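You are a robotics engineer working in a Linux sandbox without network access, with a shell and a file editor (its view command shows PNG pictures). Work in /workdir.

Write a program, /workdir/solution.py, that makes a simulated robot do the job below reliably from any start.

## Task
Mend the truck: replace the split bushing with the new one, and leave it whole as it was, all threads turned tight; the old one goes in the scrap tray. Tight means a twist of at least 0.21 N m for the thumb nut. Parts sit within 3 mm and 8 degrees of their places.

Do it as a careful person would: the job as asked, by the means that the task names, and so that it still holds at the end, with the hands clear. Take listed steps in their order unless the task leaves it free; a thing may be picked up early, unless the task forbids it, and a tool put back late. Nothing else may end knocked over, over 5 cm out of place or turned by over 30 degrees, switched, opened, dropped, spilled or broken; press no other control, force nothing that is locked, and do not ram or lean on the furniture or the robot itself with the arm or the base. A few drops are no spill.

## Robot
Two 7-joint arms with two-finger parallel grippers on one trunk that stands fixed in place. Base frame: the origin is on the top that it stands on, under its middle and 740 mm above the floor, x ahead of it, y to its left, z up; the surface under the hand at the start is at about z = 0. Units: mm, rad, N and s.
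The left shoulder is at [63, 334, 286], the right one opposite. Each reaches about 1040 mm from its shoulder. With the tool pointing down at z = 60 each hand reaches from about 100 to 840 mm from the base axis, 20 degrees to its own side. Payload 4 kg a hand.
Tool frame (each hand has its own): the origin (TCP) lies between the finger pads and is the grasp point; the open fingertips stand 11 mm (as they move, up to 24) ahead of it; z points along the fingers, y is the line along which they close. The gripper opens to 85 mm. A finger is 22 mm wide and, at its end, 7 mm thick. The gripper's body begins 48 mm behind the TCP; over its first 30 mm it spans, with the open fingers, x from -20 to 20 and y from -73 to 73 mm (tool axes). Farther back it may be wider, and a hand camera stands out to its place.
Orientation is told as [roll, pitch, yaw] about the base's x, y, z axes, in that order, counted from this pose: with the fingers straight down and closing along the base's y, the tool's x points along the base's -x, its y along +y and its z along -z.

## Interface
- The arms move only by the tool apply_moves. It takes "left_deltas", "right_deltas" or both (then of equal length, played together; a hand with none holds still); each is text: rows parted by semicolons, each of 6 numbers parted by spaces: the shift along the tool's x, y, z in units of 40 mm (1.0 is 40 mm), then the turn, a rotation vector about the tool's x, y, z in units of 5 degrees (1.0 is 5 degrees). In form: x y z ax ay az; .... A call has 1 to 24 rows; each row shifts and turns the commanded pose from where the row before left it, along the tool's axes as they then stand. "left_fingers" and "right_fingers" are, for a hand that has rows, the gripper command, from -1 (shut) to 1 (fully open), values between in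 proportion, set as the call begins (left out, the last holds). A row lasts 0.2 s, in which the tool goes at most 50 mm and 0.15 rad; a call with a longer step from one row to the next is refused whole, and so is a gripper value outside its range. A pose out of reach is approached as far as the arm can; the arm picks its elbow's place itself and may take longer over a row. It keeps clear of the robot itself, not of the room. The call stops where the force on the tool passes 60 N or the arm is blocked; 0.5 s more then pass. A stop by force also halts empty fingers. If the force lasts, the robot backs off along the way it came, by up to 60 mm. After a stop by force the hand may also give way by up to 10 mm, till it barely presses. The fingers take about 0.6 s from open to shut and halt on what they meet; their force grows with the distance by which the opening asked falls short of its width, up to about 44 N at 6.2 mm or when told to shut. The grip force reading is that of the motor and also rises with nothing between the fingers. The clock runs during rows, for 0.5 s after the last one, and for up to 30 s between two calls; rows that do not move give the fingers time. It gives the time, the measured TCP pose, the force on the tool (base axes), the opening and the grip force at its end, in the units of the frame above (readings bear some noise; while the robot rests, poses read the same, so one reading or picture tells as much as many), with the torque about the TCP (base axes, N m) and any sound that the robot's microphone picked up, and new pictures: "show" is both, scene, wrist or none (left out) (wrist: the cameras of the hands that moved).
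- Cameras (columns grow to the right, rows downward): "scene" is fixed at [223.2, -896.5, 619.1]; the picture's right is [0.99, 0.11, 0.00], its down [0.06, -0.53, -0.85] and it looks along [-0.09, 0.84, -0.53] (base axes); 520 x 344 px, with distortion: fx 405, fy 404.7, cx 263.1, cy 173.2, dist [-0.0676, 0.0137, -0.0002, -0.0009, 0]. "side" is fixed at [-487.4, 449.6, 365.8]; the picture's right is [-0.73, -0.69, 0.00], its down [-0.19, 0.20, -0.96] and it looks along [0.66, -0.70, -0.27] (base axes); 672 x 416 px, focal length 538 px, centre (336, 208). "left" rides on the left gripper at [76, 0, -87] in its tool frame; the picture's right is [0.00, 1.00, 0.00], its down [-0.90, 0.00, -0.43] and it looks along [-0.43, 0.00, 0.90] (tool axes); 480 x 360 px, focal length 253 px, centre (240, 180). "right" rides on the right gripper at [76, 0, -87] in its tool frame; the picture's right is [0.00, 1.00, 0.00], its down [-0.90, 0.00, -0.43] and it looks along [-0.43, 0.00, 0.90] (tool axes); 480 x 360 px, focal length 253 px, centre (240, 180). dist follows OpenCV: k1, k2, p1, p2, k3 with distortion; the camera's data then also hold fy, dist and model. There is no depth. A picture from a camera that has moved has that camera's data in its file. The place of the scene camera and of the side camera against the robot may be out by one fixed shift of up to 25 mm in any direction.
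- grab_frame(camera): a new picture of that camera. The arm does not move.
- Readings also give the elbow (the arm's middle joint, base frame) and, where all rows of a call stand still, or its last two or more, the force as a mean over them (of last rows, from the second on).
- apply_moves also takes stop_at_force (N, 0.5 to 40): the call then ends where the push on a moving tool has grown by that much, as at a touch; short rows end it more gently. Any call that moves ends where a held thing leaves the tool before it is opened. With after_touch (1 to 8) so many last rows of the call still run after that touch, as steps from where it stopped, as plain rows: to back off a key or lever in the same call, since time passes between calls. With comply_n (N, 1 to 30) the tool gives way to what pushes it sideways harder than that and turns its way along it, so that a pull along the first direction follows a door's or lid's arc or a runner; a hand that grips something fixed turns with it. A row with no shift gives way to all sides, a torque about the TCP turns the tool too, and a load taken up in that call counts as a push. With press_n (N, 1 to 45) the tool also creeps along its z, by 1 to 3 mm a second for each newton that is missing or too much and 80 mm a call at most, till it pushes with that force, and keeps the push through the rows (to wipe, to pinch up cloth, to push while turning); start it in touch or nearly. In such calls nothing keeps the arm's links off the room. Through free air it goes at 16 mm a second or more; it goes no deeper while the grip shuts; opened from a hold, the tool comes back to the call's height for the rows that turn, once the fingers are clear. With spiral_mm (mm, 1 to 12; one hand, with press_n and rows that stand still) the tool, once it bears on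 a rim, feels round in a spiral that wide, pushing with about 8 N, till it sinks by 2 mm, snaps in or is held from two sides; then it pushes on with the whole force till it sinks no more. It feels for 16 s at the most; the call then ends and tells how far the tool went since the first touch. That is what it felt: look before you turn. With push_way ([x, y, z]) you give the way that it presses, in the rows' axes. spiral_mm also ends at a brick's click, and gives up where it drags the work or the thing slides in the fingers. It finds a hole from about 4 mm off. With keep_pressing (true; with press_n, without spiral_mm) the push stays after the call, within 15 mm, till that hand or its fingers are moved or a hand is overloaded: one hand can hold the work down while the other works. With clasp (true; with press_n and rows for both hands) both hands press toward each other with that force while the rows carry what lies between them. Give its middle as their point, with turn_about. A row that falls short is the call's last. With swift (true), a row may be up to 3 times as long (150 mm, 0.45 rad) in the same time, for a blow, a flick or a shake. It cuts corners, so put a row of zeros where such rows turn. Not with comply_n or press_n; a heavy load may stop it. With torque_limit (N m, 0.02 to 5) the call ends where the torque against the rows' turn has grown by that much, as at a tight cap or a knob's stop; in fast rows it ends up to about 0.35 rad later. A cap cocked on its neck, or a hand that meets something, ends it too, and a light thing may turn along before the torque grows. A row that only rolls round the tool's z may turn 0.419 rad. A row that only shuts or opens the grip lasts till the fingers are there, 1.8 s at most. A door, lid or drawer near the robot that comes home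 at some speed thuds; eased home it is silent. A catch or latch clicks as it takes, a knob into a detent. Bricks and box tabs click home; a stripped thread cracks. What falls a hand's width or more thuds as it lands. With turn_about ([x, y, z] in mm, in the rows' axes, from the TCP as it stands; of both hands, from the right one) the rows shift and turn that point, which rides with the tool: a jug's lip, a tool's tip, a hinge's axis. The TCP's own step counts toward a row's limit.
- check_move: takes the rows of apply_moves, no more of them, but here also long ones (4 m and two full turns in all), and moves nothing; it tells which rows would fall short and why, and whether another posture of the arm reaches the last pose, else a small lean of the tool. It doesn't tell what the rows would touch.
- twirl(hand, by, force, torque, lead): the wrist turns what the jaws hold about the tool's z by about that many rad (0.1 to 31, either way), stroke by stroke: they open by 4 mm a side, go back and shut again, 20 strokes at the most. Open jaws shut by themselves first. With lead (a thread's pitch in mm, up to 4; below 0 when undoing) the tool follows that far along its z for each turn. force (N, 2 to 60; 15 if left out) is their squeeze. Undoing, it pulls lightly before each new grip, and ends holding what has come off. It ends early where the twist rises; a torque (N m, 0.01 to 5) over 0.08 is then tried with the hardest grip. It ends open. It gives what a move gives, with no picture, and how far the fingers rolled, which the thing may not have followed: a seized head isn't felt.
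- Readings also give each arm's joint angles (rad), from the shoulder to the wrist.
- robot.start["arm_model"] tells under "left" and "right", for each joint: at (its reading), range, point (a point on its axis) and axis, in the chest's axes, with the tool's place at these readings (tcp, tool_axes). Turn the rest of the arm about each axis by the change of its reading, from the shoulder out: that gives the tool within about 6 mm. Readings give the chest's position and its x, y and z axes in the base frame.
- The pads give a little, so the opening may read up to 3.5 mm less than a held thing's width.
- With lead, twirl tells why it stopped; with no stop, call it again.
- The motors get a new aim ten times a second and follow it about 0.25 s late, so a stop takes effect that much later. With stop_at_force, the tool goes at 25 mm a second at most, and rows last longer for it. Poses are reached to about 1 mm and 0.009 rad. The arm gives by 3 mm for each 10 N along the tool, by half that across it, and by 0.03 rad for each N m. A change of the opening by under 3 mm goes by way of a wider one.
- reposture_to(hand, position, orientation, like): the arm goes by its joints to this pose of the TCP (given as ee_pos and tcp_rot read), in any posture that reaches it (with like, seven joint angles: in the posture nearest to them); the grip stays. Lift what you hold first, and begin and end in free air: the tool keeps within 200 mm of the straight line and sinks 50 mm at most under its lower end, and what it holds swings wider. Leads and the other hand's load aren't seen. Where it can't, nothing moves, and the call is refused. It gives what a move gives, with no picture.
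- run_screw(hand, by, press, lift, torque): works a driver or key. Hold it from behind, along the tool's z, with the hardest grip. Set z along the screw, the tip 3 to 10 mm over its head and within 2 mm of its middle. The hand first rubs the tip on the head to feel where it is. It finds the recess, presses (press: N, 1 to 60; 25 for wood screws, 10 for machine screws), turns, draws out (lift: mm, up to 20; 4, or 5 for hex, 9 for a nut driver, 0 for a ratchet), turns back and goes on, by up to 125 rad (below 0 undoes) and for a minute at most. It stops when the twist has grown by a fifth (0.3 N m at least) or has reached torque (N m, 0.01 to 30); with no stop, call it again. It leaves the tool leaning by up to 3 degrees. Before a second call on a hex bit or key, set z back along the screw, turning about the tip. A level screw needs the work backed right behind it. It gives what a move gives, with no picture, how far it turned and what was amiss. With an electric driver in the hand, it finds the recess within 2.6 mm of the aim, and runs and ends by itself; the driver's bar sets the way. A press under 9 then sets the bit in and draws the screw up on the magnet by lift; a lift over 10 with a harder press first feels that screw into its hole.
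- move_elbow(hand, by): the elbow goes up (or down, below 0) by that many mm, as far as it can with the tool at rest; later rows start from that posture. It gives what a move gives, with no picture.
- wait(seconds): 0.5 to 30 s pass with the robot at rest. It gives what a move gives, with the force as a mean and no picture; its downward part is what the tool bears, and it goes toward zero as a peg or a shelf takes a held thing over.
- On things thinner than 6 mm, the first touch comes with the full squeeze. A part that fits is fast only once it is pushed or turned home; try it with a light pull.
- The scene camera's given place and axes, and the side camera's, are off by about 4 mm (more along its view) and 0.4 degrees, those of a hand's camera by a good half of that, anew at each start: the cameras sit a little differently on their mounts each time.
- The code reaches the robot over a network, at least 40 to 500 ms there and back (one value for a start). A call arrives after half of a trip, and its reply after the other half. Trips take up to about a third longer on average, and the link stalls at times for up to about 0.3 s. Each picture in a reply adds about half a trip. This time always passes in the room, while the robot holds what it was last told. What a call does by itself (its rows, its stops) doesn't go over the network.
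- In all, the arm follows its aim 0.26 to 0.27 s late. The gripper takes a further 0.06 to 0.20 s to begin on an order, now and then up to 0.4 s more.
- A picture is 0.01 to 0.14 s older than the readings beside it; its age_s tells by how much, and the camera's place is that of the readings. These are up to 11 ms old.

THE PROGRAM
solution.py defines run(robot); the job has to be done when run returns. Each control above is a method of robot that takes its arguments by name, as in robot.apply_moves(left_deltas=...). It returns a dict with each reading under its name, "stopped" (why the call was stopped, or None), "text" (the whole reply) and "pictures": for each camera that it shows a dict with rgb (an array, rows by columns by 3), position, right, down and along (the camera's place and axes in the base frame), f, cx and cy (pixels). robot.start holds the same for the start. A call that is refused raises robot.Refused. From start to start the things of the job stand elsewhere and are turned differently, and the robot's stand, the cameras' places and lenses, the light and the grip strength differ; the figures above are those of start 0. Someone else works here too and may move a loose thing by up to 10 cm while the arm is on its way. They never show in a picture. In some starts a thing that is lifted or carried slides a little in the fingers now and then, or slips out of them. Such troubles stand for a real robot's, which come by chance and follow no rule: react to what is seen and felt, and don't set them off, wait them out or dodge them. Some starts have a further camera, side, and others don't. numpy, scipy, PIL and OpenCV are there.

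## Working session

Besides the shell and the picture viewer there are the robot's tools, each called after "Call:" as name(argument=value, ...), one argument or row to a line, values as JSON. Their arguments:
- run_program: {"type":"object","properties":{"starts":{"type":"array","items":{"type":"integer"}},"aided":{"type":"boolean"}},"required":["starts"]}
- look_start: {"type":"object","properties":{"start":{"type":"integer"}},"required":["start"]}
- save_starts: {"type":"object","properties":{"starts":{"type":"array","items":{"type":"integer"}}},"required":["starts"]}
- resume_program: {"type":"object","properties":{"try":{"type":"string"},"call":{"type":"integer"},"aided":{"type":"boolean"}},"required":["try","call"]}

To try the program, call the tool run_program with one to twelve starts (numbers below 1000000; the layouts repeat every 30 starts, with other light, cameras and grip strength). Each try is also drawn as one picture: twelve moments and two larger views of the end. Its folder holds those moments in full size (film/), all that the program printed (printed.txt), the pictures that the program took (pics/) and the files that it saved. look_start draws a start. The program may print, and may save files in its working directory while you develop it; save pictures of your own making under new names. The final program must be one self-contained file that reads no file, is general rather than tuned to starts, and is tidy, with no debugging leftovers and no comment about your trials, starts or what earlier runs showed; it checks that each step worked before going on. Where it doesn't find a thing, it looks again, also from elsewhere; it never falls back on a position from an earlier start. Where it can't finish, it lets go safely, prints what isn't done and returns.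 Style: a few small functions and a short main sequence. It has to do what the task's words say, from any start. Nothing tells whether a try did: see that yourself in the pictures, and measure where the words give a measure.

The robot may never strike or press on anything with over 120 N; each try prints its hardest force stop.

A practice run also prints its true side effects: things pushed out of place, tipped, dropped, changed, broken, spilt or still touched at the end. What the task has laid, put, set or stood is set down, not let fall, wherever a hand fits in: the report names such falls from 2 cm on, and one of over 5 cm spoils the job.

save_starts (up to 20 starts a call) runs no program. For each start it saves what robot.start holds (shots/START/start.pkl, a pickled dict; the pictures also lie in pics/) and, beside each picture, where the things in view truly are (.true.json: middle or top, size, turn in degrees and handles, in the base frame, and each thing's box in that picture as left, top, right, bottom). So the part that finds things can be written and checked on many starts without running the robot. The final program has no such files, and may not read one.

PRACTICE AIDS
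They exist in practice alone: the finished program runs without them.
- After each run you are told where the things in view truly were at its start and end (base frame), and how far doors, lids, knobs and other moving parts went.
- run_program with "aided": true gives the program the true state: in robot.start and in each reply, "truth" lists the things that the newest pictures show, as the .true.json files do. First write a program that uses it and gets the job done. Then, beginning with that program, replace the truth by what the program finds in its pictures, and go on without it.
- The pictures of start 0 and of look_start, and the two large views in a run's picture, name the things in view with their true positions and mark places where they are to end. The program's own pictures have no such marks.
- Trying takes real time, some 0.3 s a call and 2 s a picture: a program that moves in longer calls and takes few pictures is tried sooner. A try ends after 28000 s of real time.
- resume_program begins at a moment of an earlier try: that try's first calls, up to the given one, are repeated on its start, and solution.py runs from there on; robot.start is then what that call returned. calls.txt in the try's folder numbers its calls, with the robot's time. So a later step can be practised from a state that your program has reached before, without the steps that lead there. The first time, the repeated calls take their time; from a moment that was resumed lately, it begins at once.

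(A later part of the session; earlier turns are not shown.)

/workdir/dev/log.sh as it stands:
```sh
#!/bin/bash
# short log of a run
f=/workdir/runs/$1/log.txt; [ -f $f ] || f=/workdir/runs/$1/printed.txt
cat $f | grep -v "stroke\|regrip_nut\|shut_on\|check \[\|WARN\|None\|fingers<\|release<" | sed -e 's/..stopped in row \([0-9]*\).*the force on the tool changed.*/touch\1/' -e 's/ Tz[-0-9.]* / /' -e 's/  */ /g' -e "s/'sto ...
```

Call:
run_program(
  starts=[93,95,96,97,98,99,100,101,102,103,104,106],
  aided=true,
)

```text
start 93: the program ran to its end; ended at 777 s after 411 calls; force stops 0; side effects: none; picture: runs/027_start93/film.png
truly, at the start (base frame, mm): new bushing middle [422.0, -604.0, 18.0], turned 107.0 degrees; wheel hanger middle [293.0, -344.0, 67.0], turned -45.0 degrees; cone bushing middle [276.0, -361.0, 67.0], turned -45.0 degrees; thick washer middle [276.0, -361.0, 76.0], turned -45.0 degrees; thumb nut middle [276.0, -361.0, 87.0], turned -45.0 degrees; split bushing middle [276.0, -361.0, 48.0], turned -45.0 degrees; truck scrap top [28.0, -141.0, 4.0], turned -45.0 degrees; leaflet middle [453.0, -138.0, 133.0], turned -59.0 degrees; peg board middle [407.0, -597.0, 11.0], turned -44.0 degrees; sun stick middle [262.0, 106.0, 9.0], turned -134.0 degrees
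truly, at the end (base frame, mm): new bushing middle [276.0, -361.0, 47.0], turned 32.0 degrees; wheel hanger middle [293.0, -343.0, 67.0], turned -45.0 degrees; cone bushing middle [276.0, -361.0, 67.0], turned -15.0 degrees; thick washer middle [275.0, -361.0, 76.0], turned -28.0 degrees; thumb nut middle [276.0, -361.0, 87.0], turned -137.0 degrees; split bushing middle [28.0, -141.0, 12.0], turned -89.0 degrees; truck scrap top [28.0, -142.0, 4.0], turned -45.0 degrees; leaflet middle [453.0, -138.0, 133.0], turned -59.0 degrees; peg board middle [407.0, -597.0, 11.0], turned -44.0 degrees; sun stick middle [262.0, 106.0, 9.0], turned -134.0 degrees; scrap tray middle [28.0, -142.0, 14.0], turned -45.0 degrees

start 95: the program ran to its end; ended at 734 s after 428 calls; force stops 0; side effects: none; picture: runs/027_start95/film.png
truly, at the start (base frame, mm): new bushing middle [398.0, -257.0, 8.0], turned 34.0 degrees; wheel hanger middle [293.0, -344.0, 67.0], turned -45.0 degrees; cone bushing middle [276.0, -361.0, 67.0], turned -45.0 degrees; thick washer middle [276.0, -361.0, 76.0], turned -45.0 degrees; thumb nut middle [276.0, -361.0, 87.0], turned -45.0 degrees; split bushing middle [276.0, -361.0, 48.0], turned -45.0 degrees; truck scrap top [28.0, -141.0, 4.0], turned -45.0 degrees; leaflet middle [523.0, -157.0, 133.0], turned -39.0 degrees; peg board middle [537.0, -594.0, 11.0], turned -45.0 degrees
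truly, at the end (base frame, mm): new bushing middle [276.0, -361.0, 47.0], turned 95.0 degrees; wheel hanger middle [293.0, -343.0, 67.0], turned -46.0 degrees; cone bushing middle [275.0, -361.0, 67.0], turned -44.0 degrees; thick washer middle [275.0, -361.0, 76.0], turned 150.0 degrees; thumb nut middle [276.0, -361.0, 87.0], turned 93.0 degrees; split bushing middle [26.0, -139.0, 12.0], turned 89.0 degrees; truck scrap top [28.0, -142.0, 4.0], turned -45.0 degrees; leaflet middle [523.0, -157.0, 133.0], turned -39.0 degrees; sun stick middle [262.0, 106.0, 9.0], turned -134.0 degrees; scrap tray middle [28.0, -142.0, 14.0], turned -45.0 degrees; peg board middle [537.0, -594.0, 11.0], turned -45.0 degrees

start 96: the program ran to its end; ended at 805 s after 442 calls; force stops 0; side effects: none; picture: runs/027_start96/film.png
truly, at the start (base frame, mm): new bushing middle [412.0, -555.0, 8.0], turned 170.0 degrees; wheel hanger middle [293.0, -344.0, 67.0], turned -45.0 degrees; cone bushing middle [276.0, -361.0, 67.0], turned -45.0 degrees; thick washer middle [276.0, -361.0, 76.0], turned -45.0 degrees; thumb nut middle [276.0, -361.0, 87.0], turned -45.0 degrees; split bushing middle [276.0, -361.0, 48.0], turned -45.0 degrees; truck scrap top [28.0, -141.0, 4.0], turned -45.0 degrees; peg board middle [537.0, -594.0, 11.0], turned -45.0 degrees; leaflet middle [538.0, -54.0, 133.0], turned -46.0 degrees; sun stick middle [262.0, 106.0, 9.0], turned -134.0 degrees
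truly, at the end (base frame, mm): new bushing middle [276.0, -360.0, 47.0], turned 5.0 degrees; wheel hanger middle [293.0, -343.0, 67.0], turned -46.0 degrees; cone bushing middle [275.0, -361.0, 67.0], turned -61.0 degrees; thick washer middle [275.0, -361.0, 76.0], turned 63.0 degrees; thumb nut middle [276.0, -361.0, 87.0], turned -62.0 degrees; split bushing middle [28.0, -140.0, 12.0], turned 90.0 degrees; truck scrap top [28.0, -142.0, 4.0], turned -45.0 degrees; sun stick middle [262.0, 106.0, 9.0], turned -134.0 degrees; scrap tray middle [28.0, -142.0, 14.0], turned -45.0 degrees; peg board middle [537.0, -594.0, 11.0], turned -45.0 degrees; leaflet middle [538.0, -54.0, 133.0], turned -46.0 degrees
Trying again: the thick washer has slipped out of the fingers.

start 97: the program ran to its end; ended at 790 s after 442 calls; force stops 0; side effects: none; picture: runs/027_start97/film.png
truly, at the start (base frame, mm): new bushing middle [393.0, -313.0, 8.0], turned -118.0 degrees; wheel hanger middle [293.0, -344.0, 67.0], turned -45.0 degrees; cone bushing middle [276.0, -361.0, 67.0], turned -45.0 degrees; thick washer middle [276.0, -361.0, 76.0], turned -45.0 degrees; thumb nut middle [276.0, -361.0, 87.0], turned -45.0 degrees; split bushing middle [276.0, -361.0, 48.0], turned -45.0 degrees; truck scrap top [28.0, -141.0, 4.0], turned -45.0 degrees; peg board middle [537.0, -594.0, 11.0], turned -45.0 degrees; leaflet middle [528.0, -229.0, 133.0], turned -38.0 degrees; sun stick middle [262.0, 106.0, 9.0], turned -134.0 degrees
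truly, at the end (base frame, mm): new bushing middle [276.0, -360.0, 47.0], turned -148.0 degrees; wheel hanger middle [293.0, -343.0, 67.0], turned -45.0 degrees; cone bushing middle [275.0, -361.0, 67.0], turned -133.0 degrees; thick washer middle [275.0, -361.0, 76.0], turned -101.0 degrees; thumb nut middle [276.0, -361.0, 87.0], turned 75.0 degrees; split bushing middle [31.0, -143.0, 12.0], turned 131.0 degrees; truck scrap top [28.0, -141.0, 4.0], turned -45.0 degrees; leaflet middle [528.0, -229.0, 133.0], turned -38.0 degrees; sun stick middle [262.0, 106.0, 9.0], turned -134.0 degrees; scrap tray middle [28.0, -141.0, 14.0], turned -45.0 degrees; peg board middle [537.0, -594.0, 11.0], turned -45.0 degrees

start 98: the program ran to its end; ended at 913 s after 614 calls; force stops 0; side effects: none; picture: runs/027_start98/film.png
truly, at the start (base frame, mm): new bushing middle [671.0, -582.0, 18.0], turned -107.0 degrees; wheel hanger middle [363.0, -414.0, 67.0], turned -45.0 degrees; cone bushing middle [346.0, -431.0, 67.0], turned -45.0 degrees; thick washer middle [346.0, -431.0, 76.0], turned -45.0 degrees; thumb nut middle [346.0, -431.0, 87.0], turned -45.0 degrees; split bushing middle [346.0, -431.0, 48.0], turned -45.0 degrees; truck scrap top [99.0, -212.0, 4.0], turned -45.0 degrees; leaflet middle [529.0, -226.0, 133.0], turned -63.0 degrees; sun stick middle [332.0, 35.0, 9.0], turned -134.0 degrees
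truly, at the end (base frame, mm): new bushing middle [671.0, -582.0, 18.0], turned -107.0 degrees; wheel hanger middle [420.0, -589.0, 28.0], turned 0.0 degrees; cone bushing middle [300.0, -219.0, 6.0], turned 1.0 degrees; thick washer middle [541.0, -701.0, 3.0], turned -59.0 degrees; thumb nut middle [240.0, -500.0, 8.0], turned 157.0 degrees; split bushing middle [98.0, -210.0, 12.0], turned 75.0 degrees; truck scrap top [99.0, -212.0, 4.0], turned -45.0 degrees; leaflet middle [529.0, -226.0, 133.0], turned -63.0 degrees; sun stick middle [332.0, 35.0, 9.0], turned -134.0 degrees; scrap tray middle [99.0, -212.0, 14.0], turned -45.0 degrees; peg board middle [675.0, -584.0, 11.0], turned -15.0 degrees
Trying again: the new bushing does not come free.
Trying again: the new bushing does not come free.
Trying again: the new bushing does not come free.
Trying again: the fingers do not get down to the new bushing.
Trying again: something beside the new bushing is in the fingers' way.
Trying again: the new bushing does not come free.
Trying again: something beside the new bushing is in the fingers' way.
Trying again: something beside the new bushing is in the fingers' way.
Trying again: something beside the new bushing is in the fingers' way.
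Trying again: something beside the new bushing is in the fingers' way.
Stopped: the new bushing could not be put in its place. Not done: mount the new bushing and the other parts, and tighten the nut; check the finished truck.

start 99: the program ran to its end; ended at 883 s after 486 calls; force stops 0; side effects: none; picture: runs/027_start99/film.png
truly, at the start (base frame, mm): new bushing middle [404.0, -565.0, 8.0], turned 103.0 degrees; wheel hanger middle [293.0, -344.0, 67.0], turned -45.0 degrees; cone bushing middle [276.0, -361.0, 67.0], turned -45.0 degrees; thick washer middle [276.0, -361.0, 76.0], turned -45.0 degrees; thumb nut middle [276.0, -361.0, 87.0], turned -45.0 degrees; split bushing middle [276.0, -361.0, 48.0], turned -45.0 degrees; truck scrap top [28.0, -141.0, 4.0], turned -45.0 degrees; peg board middle [537.0, -594.0, 11.0], turned -45.0 degrees; leaflet middle [589.0, -226.0, 133.0], turned -38.0 degrees
truly, at the end (base frame, mm): new bushing middle [276.0, -360.0, 47.0], turned -156.0 degrees; wheel hanger middle [293.0, -343.0, 67.0], turned -45.0 degrees; cone bushing middle [275.0, -360.0, 67.0], turned -9.0 degrees; thick washer middle [275.0, -361.0, 76.0], turned 9.0 degrees; thumb nut middle [276.0, -361.0, 87.0], turned 54.0 degrees; split bushing middle [25.0, -144.0, 12.0], turned 131.0 degrees; truck scrap top [28.0, -141.0, 4.0], turned -45.0 degrees; leaflet middle [589.0, -226.0, 133.0], turned -38.0 degrees; sun stick middle [262.0, 106.0, 9.0], turned -134.0 degrees; scrap tray middle [28.0, -141.0, 14.0], turned -45.0 degrees; peg board middle [537.0, -594.0, 11.0], turned -45.0 degrees
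Trying again: the thick washer has slipped out of the fingers.
Trying again: the thumb nut has slipped out of the fingers.

start 100: the program ran to its end; ended at 804 s after 431 calls; force stops 0; side effects: none; picture: runs/027_start100/film.png
truly, at the start (base frame, mm): new bushing middle [451.0, -450.0, 8.0], turned 178.0 degrees; wheel hanger middle [293.0, -344.0, 67.0], turned -45.0 degrees; cone bushing middle [276.0, -361.0, 67.0], turned -45.0 degrees; thick washer middle [276.0, -361.0, 76.0], turned -45.0 degrees; thumb nut middle [276.0, -361.0, 87.0], turned -45.0 degrees; split bushing middle [276.0, -361.0, 48.0], turned -45.0 degrees; leaflet middle [455.0, -149.0, 133.0], turned -48.0 degrees; peg board middle [537.0, -594.0, 11.0], turned -45.0 degrees
truly, at the end (base frame, mm): new bushing middle [276.0, -360.0, 47.0], turned 43.0 degrees; wheel hanger middle [293.0, -343.0, 67.0], turned -45.0 degrees; cone bushing middle [275.0, -360.0, 67.0], turned -46.0 degrees; thick washer middle [275.0, -361.0, 76.0], turned -73.0 degrees; thumb nut middle [276.0, -361.0, 87.0], turned -121.0 degrees; split bushing middle [30.0, -139.0, 12.0], turned -35.0 degrees; truck scrap top [28.0, -141.0, 4.0], turned -45.0 degrees; leaflet middle [455.0, -149.0, 133.0], turned -48.0 degrees; sun stick middle [262.0, 106.0, 9.0], turned -134.0 degrees; scrap tray middle [28.0, -141.0, 14.0], turned -45.0 degrees; peg board middle [537.0, -594.0, 11.0], turned -45.0 degrees
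Trying again: the thick washer has slipped out of the fingers.

start 101: the program ran to its end; ended at 866 s after 447 calls; force stops 0; side effects: none; picture: runs/027_start101/film.png
truly, at the start (base frame, mm): new bushing middle [466.0, -375.0, 8.0], turned -59.0 degrees; wheel hanger middle [293.0, -344.0, 67.0], turned -45.0 degrees; cone bushing middle [276.0, -361.0, 67.0], turned -45.0 degrees; thick washer middle [276.0, -361.0, 76.0], turned -45.0 degrees; thumb nut middle [276.0, -361.0, 87.0], turned -45.0 degrees; split bushing middle [276.0, -361.0, 48.0], turned -45.0 degrees; truck scrap top [28.0, -141.0, 4.0], turned -45.0 degrees; leaflet middle [401.0, -113.0, 133.0], turned -47.0 degrees; peg board middle [537.0, -594.0, 11.0], turned -45.0 degrees; sun stick middle [262.0, 106.0, 9.0], turned -134.0 degrees
truly, at the end (base frame, mm): new bushing middle [276.0, -360.0, 47.0], turned 90.0 degrees; wheel hanger middle [293.0, -343.0, 67.0], turned -45.0 degrees; cone bushing middle [276.0, -361.0, 67.0], turned -119.0 degrees; thick washer middle [275.0, -361.0, 76.0], turned -29.0 degrees; thumb nut middle [276.0, -361.0, 87.0], turned 93.0 degrees; split bushing middle [32.0, -142.0, 12.0], turned 129.0 degrees; truck scrap top [28.0, -141.0, 4.0], turned -45.0 degrees; leaflet middle [401.0, -113.0, 133.0], turned -47.0 degrees; sun stick middle [262.0, 106.0, 9.0], turned -134.0 degrees; scrap tray middle [28.0, -141.0, 14.0], turned -45.0 degrees; peg board middle [537.0, -594.0, 11.0], turned -45.0 degrees

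start 102: the program ran to its end; ended at 678 s after 393 calls; force stops 0; side effects: none; picture: runs/027_start102/film.png
truly, at the start (base frame, mm): new bushing middle [390.0, -525.0, 8.0], turned 167.0 degrees; wheel hanger middle [328.0, -379.0, 67.0], turned -45.0 degrees; cone bushing middle [311.0, -396.0, 67.0], turned -45.0 degrees; thick washer middle [311.0, -396.0, 76.0], turned -45.0 degrees; thumb nut middle [311.0, -396.0, 87.0], turned -45.0 degrees; split bushing middle [311.0, -396.0, 48.0], turned -45.0 degrees; truck scrap top [64.0, -177.0, 4.0], turned -45.0 degrees; peg board middle [573.0, -629.0, 11.0], turned -45.0 degrees; leaflet middle [524.0, -280.0, 133.0], turned -42.0 degrees; sun stick middle [297.0, 71.0, 9.0], turned -134.0 degrees
truly, at the end (base frame, mm): new bushing middle [311.0, -396.0, 47.0], turned 153.0 degrees; wheel hanger middle [329.0, -378.0, 67.0], turned -45.0 degrees; cone bushing middle [311.0, -396.0, 67.0], turned -46.0 degrees; thick washer middle [311.0, -396.0, 76.0], turned 30.0 degrees; thumb nut middle [311.0, -396.0, 87.0], turned -142.0 degrees; split bushing middle [71.0, -170.0, 12.0], turned 122.0 degrees; truck scrap top [64.0, -177.0, 4.0], turned -45.0 degrees; leaflet middle [524.0, -280.0, 133.0], turned -42.0 degrees; sun stick middle [297.0, 71.0, 9.0], turned -134.0 degrees; scrap tray middle [64.0, -177.0, 14.0], turned -45.0 degrees; peg board middle [573.0, -629.0, 11.0], turned -45.0 degrees

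start 103: the program ran to its end; ended at 771 s after 459 calls; force stops 0; side effects: none; picture: runs/027_start103/film.png
truly, at the start (base frame, mm): new bushing middle [402.0, -551.0, 8.0], turned -90.0 degrees; wheel hanger middle [293.0, -344.0, 67.0], turned -45.0 degrees; cone bushing middle [276.0, -361.0, 67.0], turned -45.0 degrees; thick washer middle [276.0, -361.0, 76.0], turned -45.0 degrees; thumb nut middle [276.0, -361.0, 87.0], turned -45.0 degrees; split bushing middle [276.0, -361.0, 48.0], turned -45.0 degrees; truck scrap top [28.0, -141.0, 4.0], turned -45.0 degrees; leaflet middle [541.0, -155.0, 133.0], turned -48.0 degrees; peg board middle [537.0, -594.0, 11.0], turned -45.0 degrees
truly, at the end (base frame, mm): new bushing middle [276.0, -361.0, 47.0], turned 45.0 degrees; wheel hanger middle [293.0, -343.0, 67.0], turned -46.0 degrees; cone bushing middle [275.0, -360.0, 67.0], turned -28.0 degrees; thick washer middle [275.0, -361.0, 76.0], turned 168.0 degrees; thumb nut middle [276.0, -361.0, 87.0], turned -53.0 degrees; split bushing middle [30.0, -139.0, 12.0], turned -89.0 degrees; truck scrap top [28.0, -141.0, 4.0], turned -45.0 degrees; leaflet middle [541.0, -155.0, 133.0], turned -48.0 degrees; sun stick middle [262.0, 106.0, 9.0], turned -134.0 degrees; scrap tray middle [28.0, -141.0, 14.0], turned -45.0 degrees; peg board middle [537.0, -594.0, 11.0], turned -45.0 degrees

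start 104: the program ran to its end; ended at 722 s after 395 calls; force stops 0; side effects: none; picture: runs/027_start104/film.png
truly, at the start (base frame, mm): new bushing middle [501.0, -612.0, 18.0], turned -57.0 degrees; wheel hanger middle [363.0, -414.0, 67.0], turned -45.0 degrees; cone bushing middle [346.0, -431.0, 67.0], turned -45.0 degrees; thick washer middle [346.0, -431.0, 76.0], turned -45.0 degrees; thumb nut middle [346.0, -431.0, 87.0], turned -45.0 degrees; split bushing middle [346.0, -431.0, 48.0], turned -45.0 degrees; truck scrap top [99.0, -212.0, 4.0], turned -45.0 degrees; leaflet middle [559.0, -229.0, 133.0], turned -53.0 degrees; sun stick middle [332.0, 35.0, 9.0], turned -134.0 degrees; peg board middle [460.0, -643.0, 11.0], turned -29.0 degrees
truly, at the end (base frame, mm): new bushing middle [346.0, -431.0, 47.0], turned -58.0 degrees; wheel hanger middle [364.0, -414.0, 67.0], turned -46.0 degrees; cone bushing middle [346.0, -431.0, 67.0], turned 165.0 degrees; thick washer middle [346.0, -431.0, 76.0], turned -45.0 degrees; thumb nut middle [346.0, -431.0, 87.0], turned -150.0 degrees; split bushing middle [98.0, -211.0, 12.0], turned 140.0 degrees; truck scrap top [99.0, -212.0, 4.0], turned -45.0 degrees; leaflet middle [559.0, -229.0, 133.0], turned -53.0 degrees; peg board middle [460.0, -643.0, 11.0], turned -29.0 degrees; sun stick middle [332.0, 35.0, 9.0], turned -134.0 degrees; scrap tray middle [99.0, -212.0, 14.0], turned -45.0 degrees

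start 106: the program ran to its end; ended at 881 s after 482 calls; force stops 0; side effects: none; picture: runs/027_start106/film.png
truly, at the start (base frame, mm): new bushing middle [569.0, -433.0, 18.0], turned -15.0 degrees; wheel hanger middle [293.0, -344.0, 67.0], turned -45.0 degrees; cone bushing middle [276.0, -361.0, 67.0], turned -45.0 degrees; thick washer middle [276.0, -361.0, 76.0], turned -45.0 degrees; thumb nut middle [276.0, -361.0, 87.0], turned -45.0 degrees; split bushing middle [276.0, -361.0, 48.0], turned -45.0 degrees; truck scrap top [28.0, -141.0, 4.0], turned -45.0 degrees; leaflet middle [389.0, -139.0, 133.0], turned -45.0 degrees; peg board middle [611.0, -499.0, 11.0], turned -24.0 degrees; sun stick middle [262.0, 106.0, 9.0], turned -134.0 degrees
truly, at the end (base frame, mm): new bushing middle [276.0, -361.0, 47.0], turned -165.0 degrees; wheel hanger middle [293.0, -343.0, 67.0], turned -46.0 degrees; cone bushing middle [275.0, -360.0, 67.0], turned -30.0 degrees; thick washer middle [275.0, -361.0, 76.0], turned -29.0 degrees; thumb nut middle [276.0, -361.0, 87.0], turned -116.0 degrees; split bushing middle [19.0, -146.0, 12.0], turned 145.0 degrees; truck scrap top [28.0, -142.0, 4.0], turned -45.0 degrees; leaflet middle [389.0, -139.0, 133.0], turned -45.0 degrees; sun stick middle [262.0, 106.0, 9.0], turned -134.0 degrees; scrap tray middle [28.0, -142.0, 14.0], turned -45.0 degrees; peg board middle [611.0, -499.0, 11.0], turned -24.0 degrees
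Trying again: the split bushing has slipped out of the fingers.
```

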